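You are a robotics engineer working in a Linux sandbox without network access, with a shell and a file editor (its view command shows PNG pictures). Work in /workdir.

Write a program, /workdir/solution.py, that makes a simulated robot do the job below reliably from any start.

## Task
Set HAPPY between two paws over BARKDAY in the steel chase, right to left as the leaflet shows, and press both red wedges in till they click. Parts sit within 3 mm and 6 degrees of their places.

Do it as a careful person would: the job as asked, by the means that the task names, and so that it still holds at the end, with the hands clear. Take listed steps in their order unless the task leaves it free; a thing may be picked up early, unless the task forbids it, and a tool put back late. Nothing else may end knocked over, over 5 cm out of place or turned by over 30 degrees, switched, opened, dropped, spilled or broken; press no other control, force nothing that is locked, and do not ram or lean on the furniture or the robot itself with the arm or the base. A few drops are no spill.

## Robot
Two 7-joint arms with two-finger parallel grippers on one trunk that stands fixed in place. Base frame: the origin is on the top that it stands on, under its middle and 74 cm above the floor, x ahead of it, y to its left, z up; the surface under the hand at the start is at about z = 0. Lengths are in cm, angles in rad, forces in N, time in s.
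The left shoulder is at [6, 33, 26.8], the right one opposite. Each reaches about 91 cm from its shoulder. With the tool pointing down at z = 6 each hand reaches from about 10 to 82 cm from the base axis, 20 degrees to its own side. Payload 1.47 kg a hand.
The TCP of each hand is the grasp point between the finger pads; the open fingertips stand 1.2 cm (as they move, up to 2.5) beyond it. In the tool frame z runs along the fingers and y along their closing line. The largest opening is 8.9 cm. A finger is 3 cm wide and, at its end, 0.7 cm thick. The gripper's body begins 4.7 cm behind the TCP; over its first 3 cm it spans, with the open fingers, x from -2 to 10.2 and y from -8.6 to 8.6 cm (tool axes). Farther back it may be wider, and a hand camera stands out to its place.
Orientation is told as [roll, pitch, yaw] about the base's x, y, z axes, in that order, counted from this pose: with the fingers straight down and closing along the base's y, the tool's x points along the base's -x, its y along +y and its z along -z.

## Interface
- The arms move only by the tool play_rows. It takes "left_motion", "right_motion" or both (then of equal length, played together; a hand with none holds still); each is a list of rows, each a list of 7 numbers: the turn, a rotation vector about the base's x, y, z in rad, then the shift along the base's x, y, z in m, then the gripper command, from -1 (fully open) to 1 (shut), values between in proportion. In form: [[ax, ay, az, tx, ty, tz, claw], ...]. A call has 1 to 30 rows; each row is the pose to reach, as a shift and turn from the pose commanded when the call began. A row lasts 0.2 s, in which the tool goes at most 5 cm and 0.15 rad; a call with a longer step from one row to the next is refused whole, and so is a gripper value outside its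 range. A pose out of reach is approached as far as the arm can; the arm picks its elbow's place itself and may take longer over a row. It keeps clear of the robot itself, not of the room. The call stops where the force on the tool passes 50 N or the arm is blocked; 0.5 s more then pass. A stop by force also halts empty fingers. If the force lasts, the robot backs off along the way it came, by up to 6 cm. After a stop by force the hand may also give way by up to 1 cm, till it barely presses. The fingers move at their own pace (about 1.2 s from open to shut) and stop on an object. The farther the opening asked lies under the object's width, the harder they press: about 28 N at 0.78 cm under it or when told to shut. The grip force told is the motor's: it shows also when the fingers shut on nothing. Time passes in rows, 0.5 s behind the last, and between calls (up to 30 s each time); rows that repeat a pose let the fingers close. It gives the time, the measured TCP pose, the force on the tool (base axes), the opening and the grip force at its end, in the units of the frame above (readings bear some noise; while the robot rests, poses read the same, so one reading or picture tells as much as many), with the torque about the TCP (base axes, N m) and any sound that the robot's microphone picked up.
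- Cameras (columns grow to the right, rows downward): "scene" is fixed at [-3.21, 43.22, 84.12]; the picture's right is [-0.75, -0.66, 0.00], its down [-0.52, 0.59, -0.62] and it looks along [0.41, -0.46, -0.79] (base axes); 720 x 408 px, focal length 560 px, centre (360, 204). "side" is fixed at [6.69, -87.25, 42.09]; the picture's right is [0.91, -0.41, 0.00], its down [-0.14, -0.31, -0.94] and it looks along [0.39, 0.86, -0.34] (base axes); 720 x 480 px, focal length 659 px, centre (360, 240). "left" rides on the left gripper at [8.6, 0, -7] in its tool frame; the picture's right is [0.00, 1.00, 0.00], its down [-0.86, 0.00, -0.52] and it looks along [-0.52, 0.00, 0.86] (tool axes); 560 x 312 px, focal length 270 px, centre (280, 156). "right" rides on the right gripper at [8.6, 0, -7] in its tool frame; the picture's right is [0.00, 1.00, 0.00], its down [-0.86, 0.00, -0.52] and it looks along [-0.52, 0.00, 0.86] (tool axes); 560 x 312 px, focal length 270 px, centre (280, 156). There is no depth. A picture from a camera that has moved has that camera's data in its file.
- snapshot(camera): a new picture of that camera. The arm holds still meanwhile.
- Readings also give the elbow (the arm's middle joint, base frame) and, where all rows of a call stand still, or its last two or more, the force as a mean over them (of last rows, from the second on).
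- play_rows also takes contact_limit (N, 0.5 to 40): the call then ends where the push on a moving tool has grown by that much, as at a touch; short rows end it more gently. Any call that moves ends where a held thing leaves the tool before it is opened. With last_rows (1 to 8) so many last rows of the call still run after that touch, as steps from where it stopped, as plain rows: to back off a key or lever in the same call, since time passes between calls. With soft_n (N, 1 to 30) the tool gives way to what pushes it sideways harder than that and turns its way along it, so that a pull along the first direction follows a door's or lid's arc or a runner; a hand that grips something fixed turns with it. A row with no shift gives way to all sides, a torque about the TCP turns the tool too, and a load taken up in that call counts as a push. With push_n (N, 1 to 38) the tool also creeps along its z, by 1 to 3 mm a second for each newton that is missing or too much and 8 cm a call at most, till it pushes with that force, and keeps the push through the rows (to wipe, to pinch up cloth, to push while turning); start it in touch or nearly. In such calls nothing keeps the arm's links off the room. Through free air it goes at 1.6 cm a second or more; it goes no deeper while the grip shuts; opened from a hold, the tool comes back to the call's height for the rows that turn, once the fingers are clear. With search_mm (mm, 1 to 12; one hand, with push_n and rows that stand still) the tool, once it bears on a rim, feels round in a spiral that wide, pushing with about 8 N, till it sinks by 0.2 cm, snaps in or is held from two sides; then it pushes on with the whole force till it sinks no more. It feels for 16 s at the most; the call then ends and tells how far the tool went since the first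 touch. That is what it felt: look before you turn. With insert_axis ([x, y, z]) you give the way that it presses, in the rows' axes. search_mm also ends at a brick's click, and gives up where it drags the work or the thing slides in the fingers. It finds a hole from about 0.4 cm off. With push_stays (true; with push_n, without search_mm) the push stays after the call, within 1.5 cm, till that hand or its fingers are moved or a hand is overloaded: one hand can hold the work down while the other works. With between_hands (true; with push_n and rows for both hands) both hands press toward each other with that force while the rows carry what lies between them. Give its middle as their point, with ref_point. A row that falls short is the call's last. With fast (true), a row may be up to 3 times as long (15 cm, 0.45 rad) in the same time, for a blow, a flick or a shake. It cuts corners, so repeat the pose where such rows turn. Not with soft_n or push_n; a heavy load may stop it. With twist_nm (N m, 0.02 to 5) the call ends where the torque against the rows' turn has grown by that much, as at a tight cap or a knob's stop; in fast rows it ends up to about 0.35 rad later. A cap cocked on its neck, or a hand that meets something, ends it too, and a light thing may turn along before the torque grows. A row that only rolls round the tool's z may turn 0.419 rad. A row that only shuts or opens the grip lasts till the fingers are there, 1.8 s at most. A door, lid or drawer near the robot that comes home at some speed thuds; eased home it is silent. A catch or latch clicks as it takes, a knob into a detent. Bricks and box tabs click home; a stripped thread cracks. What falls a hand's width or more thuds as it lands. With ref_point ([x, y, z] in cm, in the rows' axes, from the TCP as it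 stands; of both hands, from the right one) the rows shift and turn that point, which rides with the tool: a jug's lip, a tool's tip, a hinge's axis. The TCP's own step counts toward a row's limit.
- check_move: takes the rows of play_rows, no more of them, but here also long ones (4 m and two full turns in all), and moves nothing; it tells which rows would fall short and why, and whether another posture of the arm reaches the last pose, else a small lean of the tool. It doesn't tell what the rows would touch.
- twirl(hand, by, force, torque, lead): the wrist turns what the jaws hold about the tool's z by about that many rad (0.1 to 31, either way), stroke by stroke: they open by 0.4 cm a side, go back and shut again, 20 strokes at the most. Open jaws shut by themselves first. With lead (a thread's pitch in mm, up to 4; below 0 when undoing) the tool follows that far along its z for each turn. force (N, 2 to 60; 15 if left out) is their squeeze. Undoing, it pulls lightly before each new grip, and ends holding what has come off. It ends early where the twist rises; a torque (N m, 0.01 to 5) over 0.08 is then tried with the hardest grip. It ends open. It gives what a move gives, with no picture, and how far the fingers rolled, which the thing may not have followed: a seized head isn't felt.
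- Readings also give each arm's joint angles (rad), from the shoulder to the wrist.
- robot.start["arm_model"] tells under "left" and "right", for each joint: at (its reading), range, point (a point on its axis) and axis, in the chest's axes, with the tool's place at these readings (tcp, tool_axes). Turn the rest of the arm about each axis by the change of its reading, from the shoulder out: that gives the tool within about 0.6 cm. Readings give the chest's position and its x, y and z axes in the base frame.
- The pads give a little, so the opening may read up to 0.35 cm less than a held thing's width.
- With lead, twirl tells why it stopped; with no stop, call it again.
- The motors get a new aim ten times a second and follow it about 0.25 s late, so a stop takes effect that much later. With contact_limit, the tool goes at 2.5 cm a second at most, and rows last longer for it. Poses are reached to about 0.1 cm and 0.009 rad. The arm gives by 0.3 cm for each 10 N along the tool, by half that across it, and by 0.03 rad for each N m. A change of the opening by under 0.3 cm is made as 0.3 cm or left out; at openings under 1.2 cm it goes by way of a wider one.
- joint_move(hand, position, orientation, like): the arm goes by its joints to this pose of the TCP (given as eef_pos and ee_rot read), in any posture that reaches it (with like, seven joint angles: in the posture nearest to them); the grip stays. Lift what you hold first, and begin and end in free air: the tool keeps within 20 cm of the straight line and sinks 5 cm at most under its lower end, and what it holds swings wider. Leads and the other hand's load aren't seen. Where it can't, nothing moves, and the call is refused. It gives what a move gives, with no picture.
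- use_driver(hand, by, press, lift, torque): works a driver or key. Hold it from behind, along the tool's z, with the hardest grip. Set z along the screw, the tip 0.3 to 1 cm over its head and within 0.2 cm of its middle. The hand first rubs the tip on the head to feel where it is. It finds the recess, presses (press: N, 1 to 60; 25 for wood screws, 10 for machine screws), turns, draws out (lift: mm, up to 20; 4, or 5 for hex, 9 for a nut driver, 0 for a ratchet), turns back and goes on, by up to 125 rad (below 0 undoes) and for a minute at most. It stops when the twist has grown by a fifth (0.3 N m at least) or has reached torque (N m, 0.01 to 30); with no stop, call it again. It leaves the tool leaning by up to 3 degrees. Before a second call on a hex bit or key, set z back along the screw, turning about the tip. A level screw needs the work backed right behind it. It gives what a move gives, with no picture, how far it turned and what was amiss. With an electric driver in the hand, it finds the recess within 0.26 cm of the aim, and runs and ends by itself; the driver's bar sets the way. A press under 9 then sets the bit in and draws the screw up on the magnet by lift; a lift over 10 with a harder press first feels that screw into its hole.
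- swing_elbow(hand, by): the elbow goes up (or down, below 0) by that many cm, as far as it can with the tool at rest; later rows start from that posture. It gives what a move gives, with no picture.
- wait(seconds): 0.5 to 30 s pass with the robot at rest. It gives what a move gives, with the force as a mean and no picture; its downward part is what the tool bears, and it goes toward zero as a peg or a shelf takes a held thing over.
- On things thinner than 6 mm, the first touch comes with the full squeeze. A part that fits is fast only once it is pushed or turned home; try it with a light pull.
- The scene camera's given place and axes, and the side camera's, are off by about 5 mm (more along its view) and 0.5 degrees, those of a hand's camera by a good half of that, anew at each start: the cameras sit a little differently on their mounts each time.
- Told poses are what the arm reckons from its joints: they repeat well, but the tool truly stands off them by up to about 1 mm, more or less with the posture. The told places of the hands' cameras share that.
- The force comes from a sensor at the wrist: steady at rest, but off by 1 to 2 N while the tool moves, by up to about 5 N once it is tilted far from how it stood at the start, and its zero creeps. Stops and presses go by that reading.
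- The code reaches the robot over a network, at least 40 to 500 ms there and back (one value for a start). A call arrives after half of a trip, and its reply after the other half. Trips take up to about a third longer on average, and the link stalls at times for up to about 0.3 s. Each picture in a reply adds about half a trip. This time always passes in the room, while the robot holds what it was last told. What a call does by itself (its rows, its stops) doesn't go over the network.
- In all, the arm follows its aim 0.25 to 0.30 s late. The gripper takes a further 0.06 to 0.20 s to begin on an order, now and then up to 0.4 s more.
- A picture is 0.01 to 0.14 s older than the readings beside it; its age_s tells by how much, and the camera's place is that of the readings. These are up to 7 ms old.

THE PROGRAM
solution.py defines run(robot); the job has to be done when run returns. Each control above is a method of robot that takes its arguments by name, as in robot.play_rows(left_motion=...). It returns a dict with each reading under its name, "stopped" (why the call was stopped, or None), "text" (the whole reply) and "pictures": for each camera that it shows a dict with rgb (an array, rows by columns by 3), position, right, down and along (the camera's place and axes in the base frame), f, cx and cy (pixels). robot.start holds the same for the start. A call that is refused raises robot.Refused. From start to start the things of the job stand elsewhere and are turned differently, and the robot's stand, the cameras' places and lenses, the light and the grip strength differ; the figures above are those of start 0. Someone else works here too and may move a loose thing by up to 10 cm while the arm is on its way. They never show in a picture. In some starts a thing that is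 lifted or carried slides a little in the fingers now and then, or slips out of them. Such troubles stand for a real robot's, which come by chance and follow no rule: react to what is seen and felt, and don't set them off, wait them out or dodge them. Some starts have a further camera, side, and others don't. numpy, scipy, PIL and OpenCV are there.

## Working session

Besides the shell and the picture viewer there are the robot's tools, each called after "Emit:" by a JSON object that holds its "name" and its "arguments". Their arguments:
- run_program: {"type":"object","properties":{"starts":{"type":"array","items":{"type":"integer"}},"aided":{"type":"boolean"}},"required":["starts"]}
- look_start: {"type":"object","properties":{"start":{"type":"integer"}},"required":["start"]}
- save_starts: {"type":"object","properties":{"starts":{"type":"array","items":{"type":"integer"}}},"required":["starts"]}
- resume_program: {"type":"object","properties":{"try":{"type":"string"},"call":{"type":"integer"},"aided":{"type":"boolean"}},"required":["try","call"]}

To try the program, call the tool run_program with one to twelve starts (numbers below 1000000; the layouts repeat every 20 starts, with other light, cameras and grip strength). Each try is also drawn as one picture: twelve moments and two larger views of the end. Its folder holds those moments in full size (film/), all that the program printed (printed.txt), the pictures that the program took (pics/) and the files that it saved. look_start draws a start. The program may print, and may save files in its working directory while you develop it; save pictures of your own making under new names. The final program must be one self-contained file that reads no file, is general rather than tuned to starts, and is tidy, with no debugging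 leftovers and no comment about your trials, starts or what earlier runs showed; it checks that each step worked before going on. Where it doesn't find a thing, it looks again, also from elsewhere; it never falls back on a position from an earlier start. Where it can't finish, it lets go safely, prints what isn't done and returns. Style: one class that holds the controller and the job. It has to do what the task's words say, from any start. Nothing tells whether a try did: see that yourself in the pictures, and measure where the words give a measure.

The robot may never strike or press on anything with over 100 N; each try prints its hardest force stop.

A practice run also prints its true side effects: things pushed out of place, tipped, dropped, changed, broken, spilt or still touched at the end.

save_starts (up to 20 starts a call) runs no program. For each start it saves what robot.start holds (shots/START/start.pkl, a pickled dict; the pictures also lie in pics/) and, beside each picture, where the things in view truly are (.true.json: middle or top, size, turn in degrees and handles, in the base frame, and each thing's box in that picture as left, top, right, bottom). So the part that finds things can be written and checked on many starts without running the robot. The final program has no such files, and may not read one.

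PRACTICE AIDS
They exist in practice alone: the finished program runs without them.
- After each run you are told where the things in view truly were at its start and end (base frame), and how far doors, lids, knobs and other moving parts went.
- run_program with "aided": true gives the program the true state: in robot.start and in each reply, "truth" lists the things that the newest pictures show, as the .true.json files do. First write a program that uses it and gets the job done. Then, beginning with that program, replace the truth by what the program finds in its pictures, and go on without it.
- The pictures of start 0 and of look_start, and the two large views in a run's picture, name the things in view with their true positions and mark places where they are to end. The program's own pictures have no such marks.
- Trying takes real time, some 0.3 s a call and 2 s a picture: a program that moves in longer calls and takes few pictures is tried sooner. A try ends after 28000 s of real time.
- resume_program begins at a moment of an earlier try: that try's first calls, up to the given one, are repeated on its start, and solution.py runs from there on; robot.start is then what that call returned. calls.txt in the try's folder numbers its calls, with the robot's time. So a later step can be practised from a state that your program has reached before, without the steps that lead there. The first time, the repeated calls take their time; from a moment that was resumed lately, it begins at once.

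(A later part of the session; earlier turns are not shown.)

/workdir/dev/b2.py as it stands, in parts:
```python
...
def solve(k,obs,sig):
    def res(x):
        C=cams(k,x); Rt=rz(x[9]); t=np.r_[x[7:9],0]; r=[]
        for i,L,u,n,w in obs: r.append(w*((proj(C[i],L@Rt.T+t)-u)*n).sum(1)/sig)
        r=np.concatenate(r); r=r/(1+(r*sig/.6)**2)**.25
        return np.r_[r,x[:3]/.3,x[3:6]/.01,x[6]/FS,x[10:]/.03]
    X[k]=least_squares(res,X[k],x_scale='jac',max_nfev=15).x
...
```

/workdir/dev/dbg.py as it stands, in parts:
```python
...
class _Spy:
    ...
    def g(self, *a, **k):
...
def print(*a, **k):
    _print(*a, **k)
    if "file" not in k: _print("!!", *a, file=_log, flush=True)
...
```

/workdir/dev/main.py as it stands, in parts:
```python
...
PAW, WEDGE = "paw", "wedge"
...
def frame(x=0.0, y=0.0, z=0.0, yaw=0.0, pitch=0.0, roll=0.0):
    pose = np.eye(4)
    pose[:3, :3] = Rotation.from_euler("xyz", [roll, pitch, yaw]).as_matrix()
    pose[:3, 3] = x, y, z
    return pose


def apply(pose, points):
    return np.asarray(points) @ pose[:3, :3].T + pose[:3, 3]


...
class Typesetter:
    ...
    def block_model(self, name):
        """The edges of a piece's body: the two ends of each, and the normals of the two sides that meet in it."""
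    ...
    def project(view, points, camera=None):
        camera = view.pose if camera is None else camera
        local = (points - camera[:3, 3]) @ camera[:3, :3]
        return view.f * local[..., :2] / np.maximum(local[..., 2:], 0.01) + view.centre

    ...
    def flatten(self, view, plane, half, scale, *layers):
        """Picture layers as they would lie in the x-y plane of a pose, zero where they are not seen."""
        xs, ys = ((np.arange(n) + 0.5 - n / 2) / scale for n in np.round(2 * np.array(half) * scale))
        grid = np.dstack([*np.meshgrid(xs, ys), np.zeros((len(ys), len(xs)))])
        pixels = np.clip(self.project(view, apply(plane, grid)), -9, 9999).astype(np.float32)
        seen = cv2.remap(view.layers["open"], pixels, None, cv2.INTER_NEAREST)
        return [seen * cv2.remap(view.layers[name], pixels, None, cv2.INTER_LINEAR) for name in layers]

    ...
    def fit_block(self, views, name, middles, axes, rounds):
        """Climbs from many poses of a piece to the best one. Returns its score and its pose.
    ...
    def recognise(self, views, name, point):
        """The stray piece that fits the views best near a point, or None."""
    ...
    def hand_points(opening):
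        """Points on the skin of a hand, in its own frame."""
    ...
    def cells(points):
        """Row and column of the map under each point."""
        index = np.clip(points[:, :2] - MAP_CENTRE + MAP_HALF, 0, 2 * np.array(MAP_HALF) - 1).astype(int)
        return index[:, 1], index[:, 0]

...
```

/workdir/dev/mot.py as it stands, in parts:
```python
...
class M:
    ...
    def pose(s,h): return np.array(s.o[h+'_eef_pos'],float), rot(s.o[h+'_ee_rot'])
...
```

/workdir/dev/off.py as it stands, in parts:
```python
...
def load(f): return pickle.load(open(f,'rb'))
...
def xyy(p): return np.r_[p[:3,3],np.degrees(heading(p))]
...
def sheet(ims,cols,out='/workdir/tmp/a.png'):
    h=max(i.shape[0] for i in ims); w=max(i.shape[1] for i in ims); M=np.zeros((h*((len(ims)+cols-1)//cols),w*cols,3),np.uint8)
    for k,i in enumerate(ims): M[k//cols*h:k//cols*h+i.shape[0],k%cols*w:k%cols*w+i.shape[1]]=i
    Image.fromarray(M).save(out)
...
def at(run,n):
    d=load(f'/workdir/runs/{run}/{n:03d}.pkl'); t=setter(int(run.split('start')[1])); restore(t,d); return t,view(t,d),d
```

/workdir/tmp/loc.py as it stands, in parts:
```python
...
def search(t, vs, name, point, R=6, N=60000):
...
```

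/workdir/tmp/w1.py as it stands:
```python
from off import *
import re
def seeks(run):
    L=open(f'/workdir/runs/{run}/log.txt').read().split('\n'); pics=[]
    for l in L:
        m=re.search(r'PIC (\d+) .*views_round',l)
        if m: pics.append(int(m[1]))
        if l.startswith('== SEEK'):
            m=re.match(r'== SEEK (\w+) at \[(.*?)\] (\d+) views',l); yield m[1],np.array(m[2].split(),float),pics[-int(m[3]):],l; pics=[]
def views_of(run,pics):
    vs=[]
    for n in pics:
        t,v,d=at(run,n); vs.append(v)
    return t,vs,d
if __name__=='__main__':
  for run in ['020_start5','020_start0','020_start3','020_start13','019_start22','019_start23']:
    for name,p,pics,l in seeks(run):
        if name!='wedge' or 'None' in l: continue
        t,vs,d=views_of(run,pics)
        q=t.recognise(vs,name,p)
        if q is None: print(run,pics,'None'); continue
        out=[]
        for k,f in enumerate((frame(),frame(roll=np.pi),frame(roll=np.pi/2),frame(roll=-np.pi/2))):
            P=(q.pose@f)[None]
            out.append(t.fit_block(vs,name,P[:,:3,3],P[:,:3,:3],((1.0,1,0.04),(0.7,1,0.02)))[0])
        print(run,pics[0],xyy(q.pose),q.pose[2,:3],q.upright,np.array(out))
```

```bash
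cd /workdir && export PYTHONPATH=dev:tmp:$PYTHONPATH && cat > tmp/w2.py <<'E'
from w1 import *
import main
cases=[]
for run,first,flip in [('020_start5',124,1),('020_start0',133,0),('020_start0',138,0),('020_start3',170,0),('020_start13',143,0)]:
    for name,p,pics,l in seeks(run):
        if pics[0]==first:
            t,vs,d=views_of(run,pics)
            if flip:
                fb=t.fit_block
                def spy(*a):
                    o=fb(*a); print('fit',len(a[2]),o[0],xyy(o[1]),o[1][2,:3]); return o
                t.fit_block=spy
            q=t.recognise(vs,name,p)
            if flip: t.fit_block=fb
            cases.append((t,vs,q.pose@frame(roll=np.pi*flip)))
for bw in (0.25,0.3,0.35,0.4):
  for bh in (0.4,0.5,0.6,0.7,0.8):
    main.BEVEL=(bw,bh); out=[]
    for t,vs,P in cases:
        t.blocks[WEDGE]=t.block_model(WEDGE)
        out.append(t.fit_block(vs,WEDGE,P[None,:3,3],P[None,:3,:3],((0.7,1,0.03),))[0])
    print(bw,bh,np.array(out),np.mean(out).round(3))
E
python tmp/w2.py
```

```text
fit 22460 0.71674496 [ 39.98 -15.35   1.03  83.75] [-0.24 -0.04  0.97]
fit 24 0.7167841 [ 39.98 -15.35   1.03 -96.34] [0.24 0.04 0.97]
0.25 0.4 [0.74 0.77 0.84 0.79 0.73] 0.776
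0.25 0.5 [0.75 0.8  0.84 0.81 0.75] 0.792
0.25 0.6 [0.76 0.85 0.84 0.82 0.78] 0.811
0.25 0.7 [0.76 0.86 0.85 0.82 0.79] 0.816
0.25 0.8 [0.76 0.84 0.84 0.8  0.77] 0.804
0.3 0.4 [0.73 0.78 0.84 0.79 0.73] 0.774
0.3 0.5 [0.73 0.81 0.85 0.8  0.76] 0.791
0.3 0.6 [0.74 0.85 0.85 0.81 0.79] 0.809
0.3 0.7 [0.74 0.87 0.85 0.82 0.79] 0.814
0.3 0.8 [0.73 0.84 0.85 0.81 0.78] 0.801
0.35 0.4 [0.68 0.79 0.84 0.78 0.74] 0.764
0.35 0.5 [0.68 0.81 0.85 0.78 0.76] 0.777
0.35 0.6 [0.68 0.86 0.85 0.8  0.8 ] 0.798
0.35 0.7 [0.69 0.86 0.85 0.81 0.8 ] 0.801
0.35 0.8 [0.68 0.84 0.85 0.79 0.78] 0.789
0.4 0.4 [0.65 0.79 0.84 0.76 0.74] 0.756
0.4 0.5 [0.64 0.81 0.85 0.77 0.77] 0.766
0.4 0.6 [0.63 0.85 0.85 0.78 0.8 ] 0.783
0.4 0.7 [0.62 0.86 0.85 0.79 0.8 ] 0.784
0.4 0.8 [0.62 0.84 0.85 0.78 0.78] 0.773
```

```bash
cd /workdir && for s in 0 3 13; do echo "== $s"; grep -n "insert>press\|insert>sink" runs/020_start$s/log.txt | awk '/press/{if(!p)print prev; p=1; n++; if(n<=5||/snap/)print; next}{p=0;n=0;prev=$0}' | cut -c1-150; done; sed -n 1178,1182p runs/020_start3/log.txt | cut -c1-150; grep -n "proof " runs/020_start3/log.txt | tail -3 | rev | cut -c1-80 | rev
```

```text
== 0
805:#734 1621.9 r insert>sink>feed [ 33.27 -13.07   4.51] [-0.    0.    1.38] F [0.6, -1.5, 1.1] op 2.52 j3 0.3 TOUCH
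807:#735 1623.3 r fill>insert>press [ 33.28 -13.04   4.5 ] [-0.    0.    1.38] F [-0.6, -2.1, 5.6] op 2.52 j3 0.3 
808:#736 1624.7 r fill>insert>press [ 33.24 -13.01   4.38] [-0.    0.    1.38] F [1.4, -2.8, 1.3] op 2.52 j3 0.3 
809:#737 1626.1 r fill>insert>press [ 33.24 -13.01   4.38] [-0.    0.    1.39] F [-1.8, -3.1, 8.6] op 2.52 j3 0.3 
810:#738 1627.5 r fill>insert>press [ 33.24 -13.01   4.38] [-0.   -0.    1.39] F [-0.7, -2.6, 11.3] op 2.52 j3 0.3 
811:#739 1628.9 r fill>insert>press [ 33.25 -13.     4.38] [-0.   -0.    1.39] F [-2.3, -2.6, 15.7] op 2.52 j3 0.3 
993:#923 2032.8 l insert>sink>feed [ 38.   -14.     4.51] [-0.   -0.   -1.76] F [-0.1, -1.4, 0.5] op 2.52 j3 0.6 TOUCH
995:#924 2034.2 l fill>insert>press [ 38.   -13.97   4.51] [ 0.   -0.01 -1.76] F [-0.1, -2.8, 1.4] op 2.52 j3 0.6 
996:#925 2035.6 l fill>insert>press [ 38.01 -14.01   4.5 ] [ 0.   -0.   -1.76] F [-1.3, -0.4, 5.7] op 2.52 j3 0.6 
997:#926 2037.0 l fill>insert>press [ 38.   -14.03   4.5 ] [ 0.   -0.   -1.76] F [-0.9, -0.6, 6.9] op 2.52 j3 0.6 
998:#927 2038.4 l fill>insert>press [ 37.97 -14.19   4.53] [ 0.   -0.01 -1.76] F [-1.5, -1.1, 9.6] op 2.52 j3 0.6 
999:#928 2039.8 l fill>insert>press [ 37.96 -14.17   4.53] [ 0.01 -0.01 -1.76] F [-0.7, -1.5, 10.6] op 2.52 j3 0.6 
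1003:#932 2045.3 l fill>insert>press [ 37.93 -14.21   4.4 ] [ 0.01 -0.01 -1.76] F [-0.3, -1.2, 18.1] op 2.52 j3 0.6  heard: snap
== 3
946:#876 1841.6 r insert>sink>feed [29.4   4.73  4.51] [ 0.    0.   -1.58] F [-0.8, 2.0, 1.2] op 2.52 j3 0.8 TOUCH
948:#877 1843.0 r fill>insert>press [29.4   4.73  4.51] [ 0.    0.   -1.58] F [-2.3, 2.0, 3.2] op 2.52 j3 0.8 
949:#878 1844.3 r fill>insert>press [29.39  4.85  4.51] [ 0.01  0.   -1.58] F [-1.3, 1.6, 6.5] op 2.52 j3 0.8 
950:#879 1845.6 r fill>insert>press [29.39  4.85  4.5 ] [ 0.01  0.   -1.58] F [-1.3, 1.8, 8.7] op 2.52 j3 0.8 
951:#880 1846.9 r fill>insert>press [29.41  4.87  4.5 ] [ 0.01  0.   -1.58] F [-2.1, 0.3, 13.6] op 2.52 j3 0.8 
952:#881 1848.2 r fill>insert>press [29.41  4.88  4.49] [ 0.01  0.   -1.58] F [-1.9, 0.0, 15.2] op 2.52 j3 0.7 
955:#884 1852.1 r fill>insert>press [29.39  4.89  4.38] [ 0.01  0.   -1.58] F [-1.6, 1.1, 22.3] op 2.52 j3 0.7  heard: snap
1157:#1095 2333.2 l insert>sink>feed [24.57  4.75  4.52] [ 0.   -0.    1.57] F [-1.3, 1.1, 0.5] op 2.52 j3 0.5 TOUCH
1159:#1096 2334.5 l fill>insert>press [24.58  4.74  4.52] [0.   0.   1.56] F [-1.6, 1.5, 2.6] op 2.52 j3 0.5 
1160:#1097 2335.8 l fill>insert>press [24.59  4.72  4.51] [0.   0.   1.56] F [-3.5, 3.5, 8.4] op 2.52 j3 0.5 
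1161:#1098 2337.1 l fill>insert>press [24.59  4.7   4.5 ] [0.   0.   1.56] F [-3.0, 3.4, 10.4] op 2.52 j3 0.5 
1162:#1099 2338.4 l fill>insert>press [24.58  4.71  4.49] [-0.    0.01  1.57] F [-1.4, 2.5, 14.0] op 2.52 j3 0.5 
1163:#1100 2339.8 l fill>insert>press [24.55  4.73  4.36] [-0.    0.01  1.57] F [-2.8, 2.3, 13.8] op 2.52 j3 0.5 
== 13
811:#732 1367.9 r insert>sink>feed [ 28.94 -11.93   4.51] [ 0.    0.   -1.41] F [-2.2, 2.9, 1.3] op 2.53 j3 0.1 TOUCH
813:#733 1369.0 r fill>insert>press [ 28.95 -11.94   4.51] [ 0.    0.   -1.41] F [-3.6, 2.4, 4.0] op 2.53 j3 0.1 
814:#734 1370.0 r fill>insert>press [ 28.95 -11.93   4.5 ] [ 0.    0.   -1.41] F [-5.3, 1.0, 9.6] op 2.53 j3 0.1 
815:#735 1371.0 r fill>insert>press [ 28.94 -11.93   4.5 ] [ 0.    0.   -1.41] F [-3.2, 0.3, 11.0] op 2.53 j3 0.1 
816:#736 1372.1 r fill>insert>press [ 28.94 -11.93   4.5 ] [ 0.    0.   -1.41] F [-6.5, 2.1, 15.8] op 2.53 j3 0.1 
817:#737 1373.1 r fill>insert>press [ 28.93 -11.94   4.49] [ 0.01  0.   -1.41] F [-4.4, 1.6, 17.0] op 2.53 j3 0.1 
821:#741 1377.3 r fill>insert>press [ 28.84 -11.72   4.38] [ 0.01  0.01 -1.41] F [-4.6, 7.2, 25.1] op 2.53 j3 0.1  heard: snap
1011:#942 1770.9 l insert>sink>feed [ 24.18 -12.65   4.54] [ 0.   -0.    1.74] F [-1.2, 1.7, -0.2] op 2.53 j3 1.2 TOUCH
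1013:#943 1772.0 l fill>insert>press [ 24.18 -12.65   4.53] [ 0.   -0.    1.74] F [-1.3, 1.3, 1.2] op 2.53 j3 1.2 
1014:#944 1773.0 l fill>insert>press [ 24.19 -12.7    4.49] [-0.    0.    1.73] F [-1.8, 2.8, 2.5] op 2.53 j3 1.2 
1015:#945 1774.1 l fill>insert>press [ 24.15 -12.68   4.39] [0.   0.   1.74] F [-1.0, 3.7, 6.2] op 2.53 j3 1.2 
1016:#946 1775.2 l fill>insert>press [ 24.15 -12.68   4.39] [-0.    0.    1.74] F [-1.1, 3.7, 9.2] op 2.53 j3 1.2 
1017:#947 1776.2 l fill>insert>press [ 24.16 -12.69   4.39] [-0.    0.    1.73] F [-0.5, 5.4, 12.0] op 2.53 j3 1.2 
#1115 2361.4 l fill>insert>release [24.53  4.68 10.46] [ 0.   -0.01  1.57] F [-0.8, -0.4, -0.9] op 3.52 j3 0.5 
#1116 PIC 183 left compose>fill>insert
   read Y:0.94/1.00 wedge:0.83/0.46
   spot [-0.86  0.04  0.   -1.89]
!! Setback: the wedge is not seen in its placebash: rev: command not found
bash: rev: command not found
```

```bash
cd /workdir && grep -n '^!!\|== SEEK\|== PLAN' runs/020_start12/log.txt | sed -n 18,60p | cut -c1-215
```

```text
423:== PLAN paw ('right', 1, 1) from [ 31.   -18.     1.22 -90.12] up [-0.05  0.    1.  ] [29.35  4.16  0.    0.05] goal None
448:== PLAN B ('left', 1, -1) from [ 20.36  13.55   3.56 -93.52] up [0. 0. 1.] [23.68  2.43  0.    0.  ] goal None
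472:== PLAN A ('left', 1, -1) from [ 13.76   5.56   3.56 -94.3 ] up [0. 0. 1.] [27.99  2.78  0.    0.  ] goal None
498:== PLAN R ('right', 1, 1) from [ 18.31 -39.21   3.56 -89.78] up [0. 0. 1.] [14.07  5.22  0.    0.52] goal [ 31.   -18.     1.17 -89.78] up [-0. -0.  1.] [28.85  4.19  0.    0.52]
515:== PLAN R ('left', 1, -1) from [ 31.   -18.     1.17 -89.78] up [-0. -0.  1.] [56.2   2.68  0.   -0.  ] goal None
527:!! Setback: TEST DROP of R at [ 18. -19.]
602:== SEEK H at [ 18.18 -19.3    2.  ] 6 views -> ('R', 0.89, array([ 22.76, -19.12,   4.19, -85.49]), 'up', array([ 0., -0.,  1.]), True)
620:== SEEK H at [ 18.18 -19.3    2.  ] 6 views -> None
634:== SEEK H at [ 23.29 -17.98   2.07] 5 views -> None
646:== SEEK H at [ 23.6  -23.32   3.76] 5 views -> None
658:== SEEK H at [ 22.5  -12.8    3.77] 5 views -> None
669:== SEEK H at [ 17.69 -26.69   4.81] 3 views -> ('H', 2.02, array([ 24.75, -20.11,   4.62, 159.12]), 'up', array([-0.72,  0.06, -0.69]), False)
673:== PLAN H ('right', 1, -1) from [ 24.75 -20.11   4.62 159.12] up [-0.72  0.06 -0.69] [22.82  5.16 -0.07 -0.2 ] goal [ 31.   -17.     1.05 150.73] up [-1. -0.  0.] [30.54  5.25 -0.    0.57]
678:!! Setback: the H is no longer between the fingers
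748:== SEEK R at [ 24.66 -19.86   2.  ] 5 views -> ('R', 0.77, array([ 18.2 , -17.43,   2.05,  -2.43]), 'up', array([-1.,  0., -0.]), False)
752:== PLAN R ('left', 1, 1) from [ 18.2  -17.43   2.05  -2.43] up [-1.  0. -0.] [52.35  1.26  0.    0.8 ] goal [ 31.   -18.     1.37  -2.43] up [-0.24  0.    0.97] [55.82  1.11  0.   -0.53]
779:== SEEK R at [ 31. -18.   2.] 5 views -> ('R', 0.86, array([ 30.99, -17.84,   1.  , 177.69]), 'up', array([ 1., -0.,  0.]), False)
783:== PLAN R ('right', 1, -1) from [ 30.99 -17.84   1.   177.69] up [ 1. -0.  0.] [30.48  5.72  0.    0.52] goal [ 31.   -18.     1.43 -67.72] up [0.32 0.   0.95] [28.98  1.47 -0.   -0.72]
789:!! Setback: the fingers met something over the R
856:== SEEK R at [ 30.99 -17.84   2.  ] 5 views -> ('R', 0.86, array([ 31.03, -17.84,   1.  ,  -2.49]), 'up', array([-1., -0.,  0.]), False)
858:== PLAN R ('right', 1, 1) from [ 31.03 -17.84   1.    -2.49] up [-1. -0.  0.] [30.51  5.72 -0.    0.52] goal [ 31.   -13.     1.43 -71.24] up [-0.32  0.    0.95] [32.52  4.32  0.   -0.72]
871:!! Setback: the fingers met something over the R
941:== SEEK R at [ 31.03 -17.84   2.  ] 5 views -> ('R', 0.86, array([ 31.02, -17.85,   1.  ,  -2.58]), 'up', array([-1., -0., -0.]), False)
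945:== PLAN R ('right', 1, 1) from [ 31.02 -17.85   1.    -2.58] up [-1. -0. -0.] [30.5   5.72 -0.    0.52] goal [ 31.   -13.     1.43 -71.34] up [-0.32 -0.    0.95] [32.52  4.32 -0.   -0.72]
958:!! Setback: the fingers met something over the R
1027:== SEEK R at [ 31.02 -17.85   2.  ] 5 views -> ('R', 0.85, array([ 31.03, -17.87,   1.  , 177.49]), 'up', array([1., 0., 0.]), False)
1029:== PLAN R ('right', 1, -1) from [ 31.03 -17.87   1.   177.49] up [1. 0. 0.] [30.5   5.72 -0.    0.52] goal [ 31.   -13.     1.43 -67.92] up [ 0.32 -0.    0.95] [31.65  1.32 -0.   -0.72]
1042:!! Setback: the fingers met something over the R
1111:== SEEK R at [ 31.03 -17.87   2.  ] 5 views -> ('R', 0.86, array([ 31.  , -17.86,   1.  , 176.33]), 'up', array([1., 0., 0.]), False)
1113:== PLAN R ('right', 1, -1) from [ 31.   -17.86   1.   176.33] up [1. 0. 0.] [30.45  5.7  -0.    0.52] goal [ 31.   -12.     1.43 -69.08] up [ 0.32 -0.    0.95] [32.23  1.28  0.   -0.72]
1143:== SEEK R at [ 31. -12.   2.] 5 views -> ('R', 0.91, array([ 31.04, -12.35,   1.17, 111.21]), 'up', array([-0., -0.,  1.]), True)
1145:== PLAN R ('right', 0, 1) from [ 31.04 -12.35   1.17 111.21] up [-0. -0.  1.] [32.46  5.96 -0.    0.  ] goal [ 31.   -12.     1.16 145.59] up [0. 0. 1.] [32.66  0.27 -0.    0.  ]
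1166:== PLAN R ('left', 1, -1) from [ 31.   -12.     1.16 145.59] up [0. 0. 1.] [52.05  0.46 -0.    0.  ] goal None
1194:== PLAN K ('right', 0, 1) from [ 14.96  22.38   3.56 -93.05] up [0. 0. 1.] [56.08  1.67 -0.   -0.2 ] goal [ 28.     0.     1.17 -93.05] up [-0.  0.  1.] [39.54  2.1   0.   -0.2 ]
1211:== PLAN K ('left', 1, -1) from [ 28.     0.     1.17 -93.05] up [-0.  0.  1.] [39.21  2.49 -0.    0.  ] goal None
1224:!! Setback: TEST DROP of K at [ 18. -19.]
1296:== SEEK K at [ 18.25 -19.27   2.  ] 6 views -> ('K', 0.73, array([ 17.61, -16.71,   2.21, -84.47]), 'up', array([ 0.01,  0.68, -0.73]), False)
1297:!! Setback: no K lies where the fingers can take it
1370:== SEEK K at [ 18.25 -19.27   2.  ] 6 views -> ('K', 0.74, array([ 17.59, -16.69,   2.27,  89.83]), 'up', array([ 0.03, -0.67, -0.74]), False)
1371:!! Setback: no K lies where the fingers can take it
1444:== SEEK K at [ 18.25 -19.27   2.  ] 6 views -> ('K', 0.75, array([ 17.59, -16.68,   2.24, -89.15]), 'up', array([-0.02,  0.67, -0.74]), False)
1445:!! Setback: no K lies where the fingers can take it
1518:== SEEK K at [ 18.25 -19.27   2.  ] 6 views -> ('K', 0.74, array([ 17.6 , -16.73,   2.25, -84.94]), 'up', array([ 0.  ,  0.67, -0.74]), False)
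```

```bash
cd /workdir && grep -n '^!!\|== SEEK\|== PLAN' runs/020_start17/log.txt | sed -n 3,42p | cut -c1-215
```

```text
133:== PLAN A ('right', 1, 1) from [  31.31   -0.43    3.56 -113.97] up [0. 0. 1.] [41.78  3.38  0.    0.  ] goal None
157:== PLAN P ('right', 1, 1) from [  29.2     9.68    3.56 -113.29] up [0. 0. 1.] [49.28  3.23  0.    0.  ] goal None
170:!! Setback: TEST DROP of P at [ 34. -13.]
219:== SEEK P at [ 34.  -13.3   2. ] 5 views -> ('P', 0.65, array([ 34.49, -12.72,   2.19, -95.23]), 'up', array([ 0.03,  0.95, -0.3 ]), False)
221:== PLAN P ('right', 0, 1) from [ 34.49 -12.72   2.19 -95.23] up [ 0.03  0.95 -0.3 ] [35.01  2.38  0.03  0.  ] goal [ 19.   -14.     1.26 -97.89] up [ 0.  1. -0.] [23.31  2.06  0.   -0.3 ]
244:== SEEK P at [ 19. -14.   2.] 5 views -> ('P', 0.84, array([ 18.89, -13.92,   1.17, -92.86]), 'up', array([-0., -0., -1.]), False)
248:== PLAN P ('left', 0, 1) from [ 18.89 -13.92   1.17 -92.86] up [-0. -0. -1.] [48.97  4.29 -0.   -0.38] goal [ 19.   -14.     1.57 -98.07] up [-0.   -0.95 -0.32] [48.13  4.33 -0.    0.86]
274:== SEEK P at [ 19. -14.   2.] 5 views -> ('P', 0.81, array([ 18.23, -13.83,   1.26,  82.96]), 'up', array([-0.,  1.,  0.]), False)
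276:== PLAN P ('right', 0, -1) from [ 18.23 -13.83   1.26  82.96] up [-0.  1.  0.] [23.1   2.05 -0.   -0.38] goal [ 19.   -14.     1.51  82.96] up [-0.    0.32  0.95] [22.32  1.98  0.    0.86]
300:== SEEK P at [ 19. -14.   2.] 5 views -> ('P', 0.86, array([ 18.64, -13.89,   1.16, -93.46]), 'up', array([0., 0., 1.]), True)
305:== PLAN P ('right', 1, -1) from [ 18.64 -13.89   1.16 -93.46] up [0. 0. 1.] [23.53  0.51  0.    0.  ] goal None
313:!! Setback: the P is no longer between the fingers
374:== SEEK P at [ 18.82 -13.2    2.  ] 5 views -> ('P', 0.88, array([ 13.9 ,  -6.13,   1.17, -99.91]), 'up', array([0., 0., 1.]), True)
378:== PLAN P ('left', 1, 1) from [ 13.9   -6.13   1.17 -99.91] up [0. 0. 1.] [40.56  5.92  0.    0.  ] goal [ 19.   -14.     1.16 -99.91] up [-0. -0.  1.] [49.39  5.85  0.    0.  ]
395:== PLAN P ('left', 1, -1) from [ 19.   -14.     1.16 -99.91] up [-0. -0.  1.] [48.12  2.69  0.   -0.  ] goal None
420:== PLAN P ('right', 1, 1) from [  36.09  -41.78    3.56 -102.74] up [0. 0. 1.] [31.3   4.75  0.    0.  ] goal None
444:== PLAN Y ('right', 1, 1) from [  38.09   14.93    3.56 -114.31] up [0. 0. 1.] [58.28  3.31  0.    0.  ] goal None
468:== PLAN paw ('right', 1, 1) from [  31.16  -36.32    3.56 -102.15] up [0. 0. 1.] [25.41  4.61  0.    0.  ] goal None
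492:== PLAN B ('right', 1, 1) from [  34.67    7.23    3.56 -113.49] up [0. 0. 1.] [50.03  3.35  0.    0.  ] goal None
516:== PLAN A ('right', 1, 1) from [  25.77    1.97    3.56 -113.97] up [0. 0. 1.] [40.73  3.24  0.    0.  ] goal None
528:!! Setback: TEST DROP of A at [ 29. -13.]
596:== SEEK A at [ 29.21 -12.57   2.  ] 5 views -> ('A', 0.83, array([27.71, -7.26,  2.88, 80.69]), 'up', array([-1.,  0., -0.]), False)
598:== PLAN A ('right', 1, -1) from [27.71 -7.26  2.88 80.69] up [-1.  0. -0.] [34.6   3.66 -0.   -0.38] goal [ 19.   -14.     1.46 115.07] up [-0.32 -0.    0.95] [22.33  4.23  0.    0.86]
621:== SEEK A at [ 19. -14.   2.] 5 views -> ('A', 0.84, array([ 19.06, -14.18,   1.1 , -63.18]), 'up', array([-1.,  0., -0.]), False)
624:== PLAN A ('right', 1, 1) from [ 19.06 -14.18   1.1  -63.18] up [-1.  0. -0.] [22.22  4.28  0.    0.8 ] goal [ 19.   -14.     1.39 -63.18] up [-0.24 -0.    0.97] [23.78  4.15  0.   -0.53]
648:== SEEK A at [ 19. -14.   2.] 5 views -> ('A', 0.9, array([ 18.83, -13.62,   1.16, -63.47]), 'up', array([-0.,  0.,  1.]), True)
650:== PLAN A ('right', 1, -1) from [ 18.83 -13.62   1.16 -63.47] up [-0.  0.  1.] [23.52  1.03 -0.   -0.  ] goal None
674:== PLAN R ('right', 1, -1) from [  29.33  -44.49    3.56 -101.95] up [0. 0. 1.] [25.84  1.8   0.    0.  ] goal None
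699:== PLAN K ('right', 1, 1) from [  32.61   17.4     3.56 -113.91] up [0. 0. 1.] [57.54  3.21  0.    0.  ] goal None
723:== PLAN D ('right', 1, 1) from [  36.99  -37.58    3.56 -101.67] up [0. 0. 1.] [31.36  4.64  0.    0.  ] goal None
747:== PLAN A ('right', 1, 1) from [  34.28  -49.98    3.56 -103.78] up [0. 0. 1.] [32.81  5.    0.    0.  ] goal None
771:== PLAN Y ('right', 1, 1) from [  28.42  -48.63    3.56 -102.95] up [0. 0. 1.] [27.1   5.07  0.    0.  ] goal None
784:!! Setback: TEST DROP of Y at [ 30. -11.]
866:== SEEK K at [ 29.95 -10.81   2.  ] 5 views -> ('Y', 0.92, array([ 29.63, -17.24,   4.25, -96.  ]), 'up', array([ 0., -0.,  1.]), True)
878:== SEEK K at [ 29.95 -10.81   2.  ] 5 views -> None
890:== SEEK K at [ 30.25 -15.86   1.38] 5 views -> None
902:== SEEK K at [ 35.18 -10.59   3.08] 5 views -> ('K', 0.64, array([ 29.12, -15.32,   2.16, 100.47]), 'up', array([-0.94,  0.24, -0.25]), False)
903:!! Setback: no K lies where the fingers can take it
984:== SEEK K at [ 29.95 -10.81   2.  ] 5 views -> None
997:== SEEK K at [ 29.78 -15.83   3.47] 5 views -> ('Y', 0.93, array([ 29.64, -17.24,   4.28, -95.28]), 'up', array([-0.,  0.,  1.]), True)
```

```bash
cd /workdir && export PYTHONPATH=dev:tmp:$PYTHONPATH && cat > tmp/w3.py <<'E'
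from w1 import *
import sys
for run in sys.argv[1:]:
    for name,p,pics,l in seeks(run):
        if 'None' in l or 'True' in l: continue
        m=re.search(r"-> \('(\w+)', ([\d.]+), array\(\[(.*?)\]\), 'up', array\(\[(.*?)\]",l)
        pos=np.array(m[3].split(','),float); up=np.array(m[4].split(','),float)
        T=[x for n in pics for x in load(f'runs/{run}/{n:03d}.pkl')['truth'] or [] if np.linalg.norm(np.subtract(x['centre'],pos[:3]))<1.5 and 'chase' not in x['name']]
        print(run[4:],pics[0],m[1],m[2],pos,up,'tilt',np.degrees(np.arccos(np.clip(up[2],-1,1))).round(),'| true',T and (T[0]['name'][:9],T[0]['centre'],T[0]['yaw'],T[0]['tilt']))
E
python tmp/w3.py 020_start0 020_start3 020_start13 020_start12 020_start17 | awk 'NR<=22 || /start17/' | head -32; sed -n 752,789p runs/020_start12/log.txt | grep -v "view_of\|views_round" | cut -c1-170; sed -n 330,338p runs/020_start3/log.txt | cut -c1-170
```

```text
start0 59 paw 0.79 [ 31.08 -16.63   1.15  41.63] [ 1.  0. -0.] tilt 90.0 | true ('paw print', [31.1, -16.5, 1.2], -139.0, 90)
start0 99 A 0.85 [ 46.23 -30.14   1.1  123.15] [-1. -0. -0.] tilt 90.0 | true ('letter a ', [46.2, -30.1, 1.1], -57.0, 90)
start0 133 wedge 0.83 [ 34.77 -18.62   0.7   -9.96] [ 1. -0.  0.] tilt 90.0 | true []
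start3 98 A 0.78 [ 24.71  -0.26   1.89 179.99] [ 1. -0. -0.] tilt 90.0 | true ('letter a ', [24.7, -0.2, 1.8], 179.0, 90)
start3 165 wedge 0.64 [ 26.81  -9.7    3.48 139.17] [-0.51 -0.52 -0.68] tilt 133.0 | true []
start3 170 wedge 0.79 [34.84 14.11  1.26 65.88] [ 0. -1.  0.] tilt 90.0 | true []
start13 37 P 0.77 [ 28.34 -31.91   1.26 -53.23] [-0.  1. -0.] tilt 90.0 | true ('letter p ', [28.3, -31.8, 1.3], -56.0, 90)
start13 42 P 0.82 [ 35.01  -3.07   1.26 125.74] [-0. -1.  0.] tilt 90.0 | true ('letter p ', [35.0, -3.0, 1.3], -53.0, 90)
start13 102 D 0.71 [ 28.87 -26.15   3.48 -79.63] [-0.01  0.77  0.64] tilt 50.0 | true ('letter d ', [28.8, -26.1, 3.5], -80.0, 45)
start13 143 wedge 0.78 [  34.48  -44.33    0.7  -118.  ] [-1. -0. -0.] tilt 90.0 | true []
start13 148 wedge 0.8 [ 34.12 -35.01   0.7   60.85] [ 1. -0.  0.] tilt 90.0 | true []
start12 40 P 0.79 [  16.96    8.44    3.97 -114.42] [ 1. -0.  0.] tilt 90.0 | true ('letter p ', [17.0, 8.5, 4.1], -138.0, 90)
start12 45 P 0.85 [  28.05   -0.85    0.95 -113.3 ] [ 1.  0. -0.] tilt 90.0 | true ('letter p ', [28.0, -1.0, 1.0], 66.0, 90)
start12 115 H 2.02 [ 24.75 -20.11   4.62 159.12] [-0.72  0.06 -0.69] tilt 134.0 | true []
start12 129 R 0.77 [ 18.2  -17.43   2.05  -2.43] [-1.  0. -0.] tilt 90.0 | true ('letter r ', [18.1, -17.5, 1.9], 176.0, 180)
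start12 134 R 0.86 [ 30.99 -17.84   1.   177.69] [ 1. -0.  0.] tilt 90.0 | true ('letter r ', [31.0, -18.0, 1.0], 177.0, 90)
start12 150 R 0.86 [ 31.03 -17.84   1.    -2.49] [-1. -0.  0.] tilt 90.0 | true ('letter r ', [31.0, -18.0, 1.0], 177.0, 90)
start12 166 R 0.86 [ 31.02 -17.85   1.    -2.58] [-1. -0. -0.] tilt 90.0 | true ('letter r ', [31.0, -18.0, 1.0], 177.0, 90)
start12 182 R 0.85 [ 31.03 -17.87   1.   177.49] [1. 0. 0.] tilt 90.0 | true ('letter r ', [31.0, -18.0, 1.0], 177.0, 90)
start12 198 R 0.86 [ 31.   -17.86   1.   176.33] [1. 0. 0.] tilt 90.0 | true ('letter r ', [31.0, -18.0, 1.0], 177.0, 90)
start12 225 K 0.73 [ 17.61 -16.71   2.21 -84.47] [ 0.01  0.68 -0.73] tilt 137.0 | true ('letter k ', [17.7, -16.7, 2.3], -86.0, 138)
start12 242 K 0.74 [ 17.59 -16.69   2.27  89.83] [ 0.03 -0.67 -0.74] tilt 138.0 | true ('letter k ', [17.7, -16.7, 2.3], -86.0, 138)
start17 34 P 0.65 [ 34.49 -12.72   2.19 -95.23] [ 0.03  0.95 -0.3 ] tilt 107.0 | true ('letter p ', [34.4, -12.7, 2.1], -99.0, 163)
start17 39 P 0.84 [ 18.89 -13.92   1.17 -92.86] [-0. -0. -1.] tilt 180.0 | true []
start17 44 P 0.81 [ 18.23 -13.83   1.26  82.96] [-0.  1.  0.] tilt 90.0 | true ('letter p ', [18.3, -13.9, 1.3], -98.0, 90)
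start17 97 A 0.83 [27.71 -7.26  2.88 80.69] [-1.  0. -0.] tilt 90.0 | true ('letter a ', [27.8, -7.4, 2.9], -100.0, 0)
start17 102 A 0.84 [ 19.06 -14.18   1.1  -63.18] [-1.  0. -0.] tilt 90.0 | true ('letter a ', [19.1, -14.2, 1.1], 115.0, 90)
start17 156 K 0.64 [ 29.12 -15.32   2.16 100.47] [-0.94  0.24 -0.25] tilt 104.0 | true ('letter d ', [29.3, -15.7, 1.9], -99.0, 0)
start17 194 K 0.63 [ 29.2  -15.33   2.1   98.12] [-0.95  0.19 -0.26] tilt 105.0 | true ('letter d ', [29.3, -15.7, 1.9], -99.0, 0)
start17 285 K 0.61 [ 29.13 -15.34   2.03  99.66] [-0.94  0.2  -0.26] tilt 105.0 | true ('letter d ', [29.3, -15.7, 1.9], -99.0, 0)
start17 318 K 0.62 [ 29.09 -15.33   2.1  -78.16] [ 0.94 -0.25 -0.25] tilt 104.0 | true ('letter d ', [29.3, -15.7, 1.9], -99.0, 0)
start17 346 K 0.61 [ 29.17 -15.36   2.09  74.7 ] [0.96 0.19 0.2 ] tilt 78.0 | true ('letter d ', [29.3, -15.7, 1.9], -99.0, 0)
== PLAN R ('left', 1, 1) from [ 18.2  -17.43   2.05  -2.43] up [-1.  0. -0.] [52.35  1.26  0.    0.8 ] goal [ 31.   -18.     1.37  -2.43] up [-0.24  0.    0.97] [55.82  1
#741 1638.6 l round_up>fetch>pick [ 19.85 -17.53   6.83] [ 0.    0.8  -0.04] F [-0.3, 0.5, 0.8] op 3.47 j3 -0.0 
#742 1642.0 l fetch>pick>feed [ 19.86 -17.51   4.62] [ 0.    0.8  -0.04] F [-0.4, 0.2, 1.1] op 3.47 j3 0.0 
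   feed left 0.0
#743 1643.5 l fetch>pick>set_opening [ 19.87 -17.51   4.63] [ 0.    0.8  -0.04] F [-0.3, 0.4, 1.4] op 2.52 j3 0.0 
#744 1645.7 l round_up>fetch>pick [ 19.87 -17.48  10.49] [ 0.    0.8  -0.04] F [0.0, 0.3, 0.8] op 2.52 j3 -0.0 
#746 1650.2 l round_up>put_down>travel [ 28.9  -17.95  10.54] [-0.   -0.53 -0.04] F [0.5, -0.7, 0.5] op 2.52 j3 -0.5 
#747 1651.7 l compose>round_up>put_down [ 28.91 -17.91   7.05] [-0.   -0.53 -0.04] F [0.6, 0.0, 0.5] op 2.52 j3 -0.5 
#748 1656.7 l round_up>put_down>feed [ 28.89 -17.89   3.6 ] [-0.   -0.53 -0.04] F [0.4, -0.2, 0.8] op 2.52 j3 -0.5 TOUCH
   feed left 0.44
#749 1658.2 l put_down>release>set_opening [ 28.89 -17.89   3.59] [-0.   -0.53 -0.04] F [0.6, 0.0, 0.6] op 3.53 j3 -0.5 
#750 1660.4 l round_up>put_down>release [ 28.92 -17.86  10.5 ] [-0.   -0.53 -0.04] F [0.4, -0.4, 0.7] op 3.53 j3 -0.5 
#752 1666.8 l use>park>travel [30.26 22.4  27.78] [ 0.   -0.14  2.2 ] F [0.8, 0.1, 0.8] op 3.53 j3 -0.5 
#753 1670.4 l use>park>travel [30.73 36.71 33.96] [-0.    0.   -2.99] F [0.4, 0.0, 0.5] op 3.53 j3 -0.5 
#754 1672.5 l use>park>reset_posture [30.7  36.71 33.96] [ 0.   -0.   -2.99] F [0.1, 0.1, 0.8] op 3.53 j3 -0.0 
== SEEK R at [ 31. -18.   2.] 5 views -> ('R', 0.86, array([ 30.99, -17.84,   1.  , 177.69]), 'up', array([ 1., -0.,  0.]), False)
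#773 1714.1 r compose>round_up>fetch [ 31.54 -18.58  12.05] [ 0.    0.05 -2.67] F [-0.5, 0.0, -0.3] op 3.47 j3 0.1 
#774 1720.1 r compose>round_up>fetch [ 32.34 -17.98  10.7 ] [-0.    0.46 -0.37] F [-0.7, -0.1, -0.1] op 3.47 j3 -0.9 
#775 1722.0 r compose>round_up>fetch [ 32.5  -17.95  10.53] [-0.    0.52 -0.04] F [-0.5, -0.2, -0.2] op 3.47 j3 -0.9 
== PLAN R ('right', 1, -1) from [ 30.99 -17.84   1.   177.69] up [ 1. -0.  0.] [30.48  5.72  0.    0.52] goal [ 31.   -18.     1.43 -67.72] up [0.32 0.   0.95] [28.98  1.
#776 1724.0 r round_up>fetch>pick [ 32.47 -17.89   5.15] [-0.    0.52 -0.04] F [-1.6, -0.3, 1.0] op 3.47 j3 -0.9 
#777 1725.6 r fetch>pick>feed [ 32.5  -17.86   5.03] [ 0.    0.51 -0.04] F [-0.3, -0.1, -0.2] op 3.47 j3 -0.9 TOUCH
#778 1726.9 r fetch>pick>feed [ 32.53 -17.85   5.04] [ 0.    0.52 -0.04] F [-1.0, 0.1, 0.9] op 3.47 j3 -0.9 
#779 1728.4 r fetch>pick>feed [ 32.57 -17.84   5.  ] [ 0.    0.52 -0.04] F [-1.2, -0.5, 1.1] op 3.47 j3 -0.9 TOUCH
   feed left 2.02
!! Setback: the fingers met something over the R
#306 607.7 r fetch>pick>feed [ 39.27 -10.43   5.09] [-0.   -0.    1.37] F [-0.4, 0.3, -0.1] op 3.56 j3 0.2 
#307 609.5 r fetch>pick>feed [ 39.26 -10.4    4.79] [-0.   -0.    1.37] F [-0.4, 0.4, 0.1] op 3.56 j3 0.2 TOUCH
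#308 610.8 r fetch>pick>feed [ 39.32 -10.47   4.77] [-0.   -0.    1.37] F [-0.3, 0.3, 0.2] op 3.56 j3 0.2 
#309 612.6 r fetch>pick>feed [ 39.33 -10.39   4.51] [-0.   -0.    1.37] F [-0.4, 0.8, 0.1] op 3.56 j3 0.2 TOUCH
#310 614.1 r fetch>pick>feed [ 39.32 -10.42   4.48] [-0.   -0.    1.37] F [-0.3, 0.8, 0.0] op 3.56 j3 0.2 
#311 616.0 r fetch>pick>feed [ 39.36 -10.32   4.07] [-0.   -0.    1.37] F [-0.4, 0.4, 0.3] op 3.56 j3 0.2 TOUCH
#312 617.3 r fetch>pick>feed [ 39.35 -10.31   4.07] [-0.   -0.    1.37] F [-0.1, 0.3, 0.3] op 3.56 j3 0.2 
   feed left 0.4
!! Setback: the fingers met something over the P
```

```bash
cd /workdir && export PYTHONPATH=dev:tmp:$PYTHONPATH && python - <<'E'
from w1 import *
ims=[]
for run,n,pose,op in (('020_start12',138,frame(32.5,-17.86,5.0,-0.04,0.52),3.5),('020_start3',59,frame(39.3,-10.4,4.8,1.37),3.5)):
    if 'start3' in run:
        n=[p for name,_,p,l in seeks(run)][3][2]
    t,v,d=at(run,n)
    pts=apply(pose,t.hand_points(op)); g=pts[:,2]-t.terrain[t.cells(pts)]
    k=np.argsort(g)[:4]; print(run,n,pts[k],g[k])
    line=np.array([[x,pose[1,3],0] for x in range(30,56)]); print(t.terrain[t.cells(line)], t.mat_seen[t.cells(line)].astype(int))
    for c in ('side','scene'):
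        s=load(f"shots/{int(run.split('start')[1])}/start.pkl")['pictures']
        if c not in s: continue
        p=s[c]; told=frame(*p['position']); told[:3,:3]=np.array([p['right'],p['down'],p['along']]).T
        V=Record(pose=told,f=p['f'],centre=np.array([p['cx'],p['cy']])-.5)
        im=p['rgb'].copy()
        for u in t.project(V,pts): cv2.circle(im,tuple(np.round(u).astype(int).tolist()),1,(255,255,0),-1)
        ims.append(im)
sheet(ims,2)
E
```

```text
020_start12 138 [[ 32.65 -16.11   2.13]
 [ 32.68 -15.4    2.13]
 [ 32.51 -19.61   2.13]
 [ 32.49 -20.33   2.13]] [2.13 2.13 2.13 2.13]
[ 0.    0.    0.    0.    0.    0.    0.    0.    1.75  3.5   5.25  7.    8.75 10.5  12.25 14.   15.75 17.5  19.25 21.   22.75 24.5  26.25 28.   29.75 31.5 ] [1 1 1 1 1 1 0 0 0 0 0 0 0 0 0 0 0 0 0 0 0 0 0 0 0 0]
020_start3 56 [[ 37.29 -11.52   2.35]
 [ 36.58 -11.38   2.35]
 [ 40.72 -12.22   2.35]
 [ 41.42 -12.36   2.35]] [2.35 2.35 2.35 2.35]
[ 0.    0.    0.    0.    0.    0.    0.    0.    0.    0.    0.    0.    0.    1.75  3.5   5.25  7.    8.75 10.5  12.25 14.   15.75 17.5  19.25 21.   22.75] [0 0 1 1 1 1 1 1 0 0 1 0 0 0 0 0 0 0 0 0 0 0 0 0 0 0]
```

View /workdir/tmp/a.png

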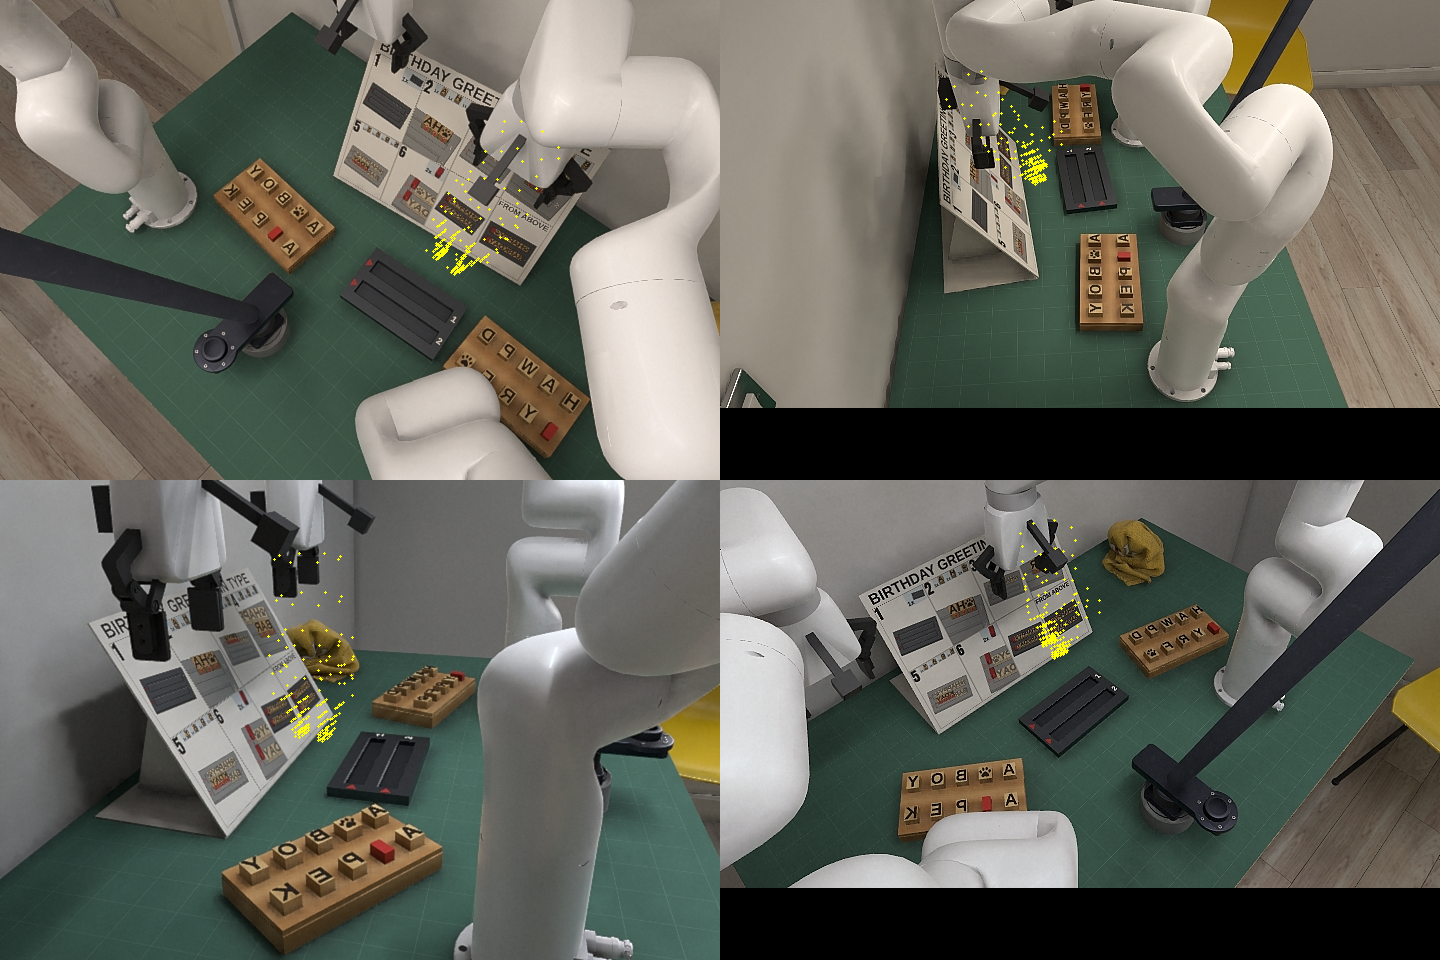

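```bash
cd /workdir && export PYTHONPATH=dev:tmp:$PYTHONPATH && python - <<'E'
from w1 import *
def ray(p,u):
    d=np.array(p['along'])+np.array(p['right'])*(u[0]-p['cx'])/p['f']+np.array(p['down'])*(u[1]-p['cy'])/p['f']; return np.array(p['position']),d/np.linalg.norm(d)
def tri(s,a,b):
    A=np.zeros((3,3));B=np.zeros(3)
    for c,u in (('side',a),('scene',b)):
        o,d=ray(s[c],u); M=np.eye(3)-np.outer(d,d); A+=M;B+=M@o
    return np.linalg.solve(A,B)
s=load('shots/3/start.pkl')['pictures']
print(tri(s,(226,355),(216,254)),tri(s,(89,142),(144,120)),tri(s,(333,233),(374,150)),tri(s,(249,89),(345,50)))
s=load('shots/12/start.pkl')['pictures']
print(tri(s,(333,177),(318,277)),tri(s,(376,38),(217,205)),tri(s,(522,283),(312,180)))
ims=[]
for run,n in (('020_start12',138),('020_start3',56),('020_start0',100),('020_start5',100),('020_start13',100),('020_start17',100)):
    t,v,d=at(run,n)
    im=np.dstack([np.clip(t.terrain*12,0,255),t.mat_seen*160,(t.terrain>0)*120]).astype(np.uint8)
    ims.append(cv2.resize(im[::-1],None,fx=3,fy=3,interpolation=cv2.INTER_NEAREST))
sheet(ims,6)
E
```

```text
[40.05 20.56  2.02] [54.65 19.21 26.43] [ 38.5  -21.42   1.67] [ 50.1  -21.1   25.03]
[31.84 10.96  1.54] [47.13 13.11 26.42] [ 37.48 -29.01  -7.11]
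```

View /workdir/tmp/a.png

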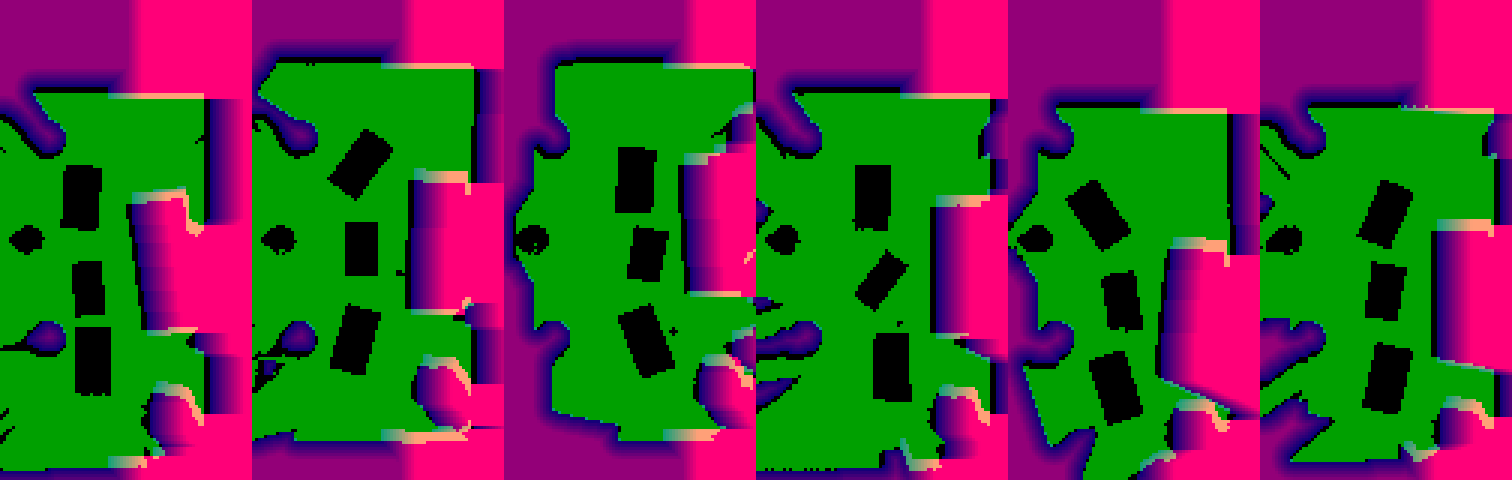

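```bash
cd /workdir && export PYTHONPATH=dev:tmp:$PYTHONPATH && python - <<'E'
from w1 import *
for run,k,y0,x0 in (('020_start3',3,-14.5,40),('020_start12',-99,-14,36)):
    S=list(seeks(run))
    pics=S[k][2] if k>0 else [p for _,_,p,_ in S if p[0]==134][0]
    t,vs,d=views_of(run,pics)
    rows=[]
    for v in vs:
        m,o=t.flatten(v,frame(x0,y0),(4,0.5),20,'mat','open'); m=m.mean(0)>0.5; o=o.mean(0)>0.5
        if m.any() and o[np.nonzero(m)[0].max():].sum()>10:
            xb=x0-4+(np.nonzero(m)[0].max()+1)/20; c=v.pose[:3,3]; rows.append((xb,(xb-c[0])/c[2])); print(run,'boundary',xb,'cam',c)
    rows=np.array(rows); print('x_edge, z_edge',np.linalg.lstsq(np.c_[np.ones(len(rows)),rows[:,1]],rows[:,0],rcond=None)[0])
E
```

```text
020_start3 boundary 40.6 cam [ 36.5  -21.86  16.04]
020_start3 boundary 40.3 cam [ 45.71 -11.32  18.5 ]
020_start3 boundary 40.55 cam [ 38.   -10.    20.11]
020_start3 boundary 40.55 cam [40.12  1.25 16.09]
020_start3 boundary 40.85 cam [26.44 -8.58 16.05]
x_edge, z_edge [40.48  0.44]
020_start12 boundary 35.4 cam [ 19.81 -15.09  16.94]
020_start12 boundary 34.75 cam [ 42.03 -20.84  16.93]
020_start12 boundary 35.3 cam [ 28.21 -29.11  16.85]
x_edge, z_edge [35.   0.5]
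```

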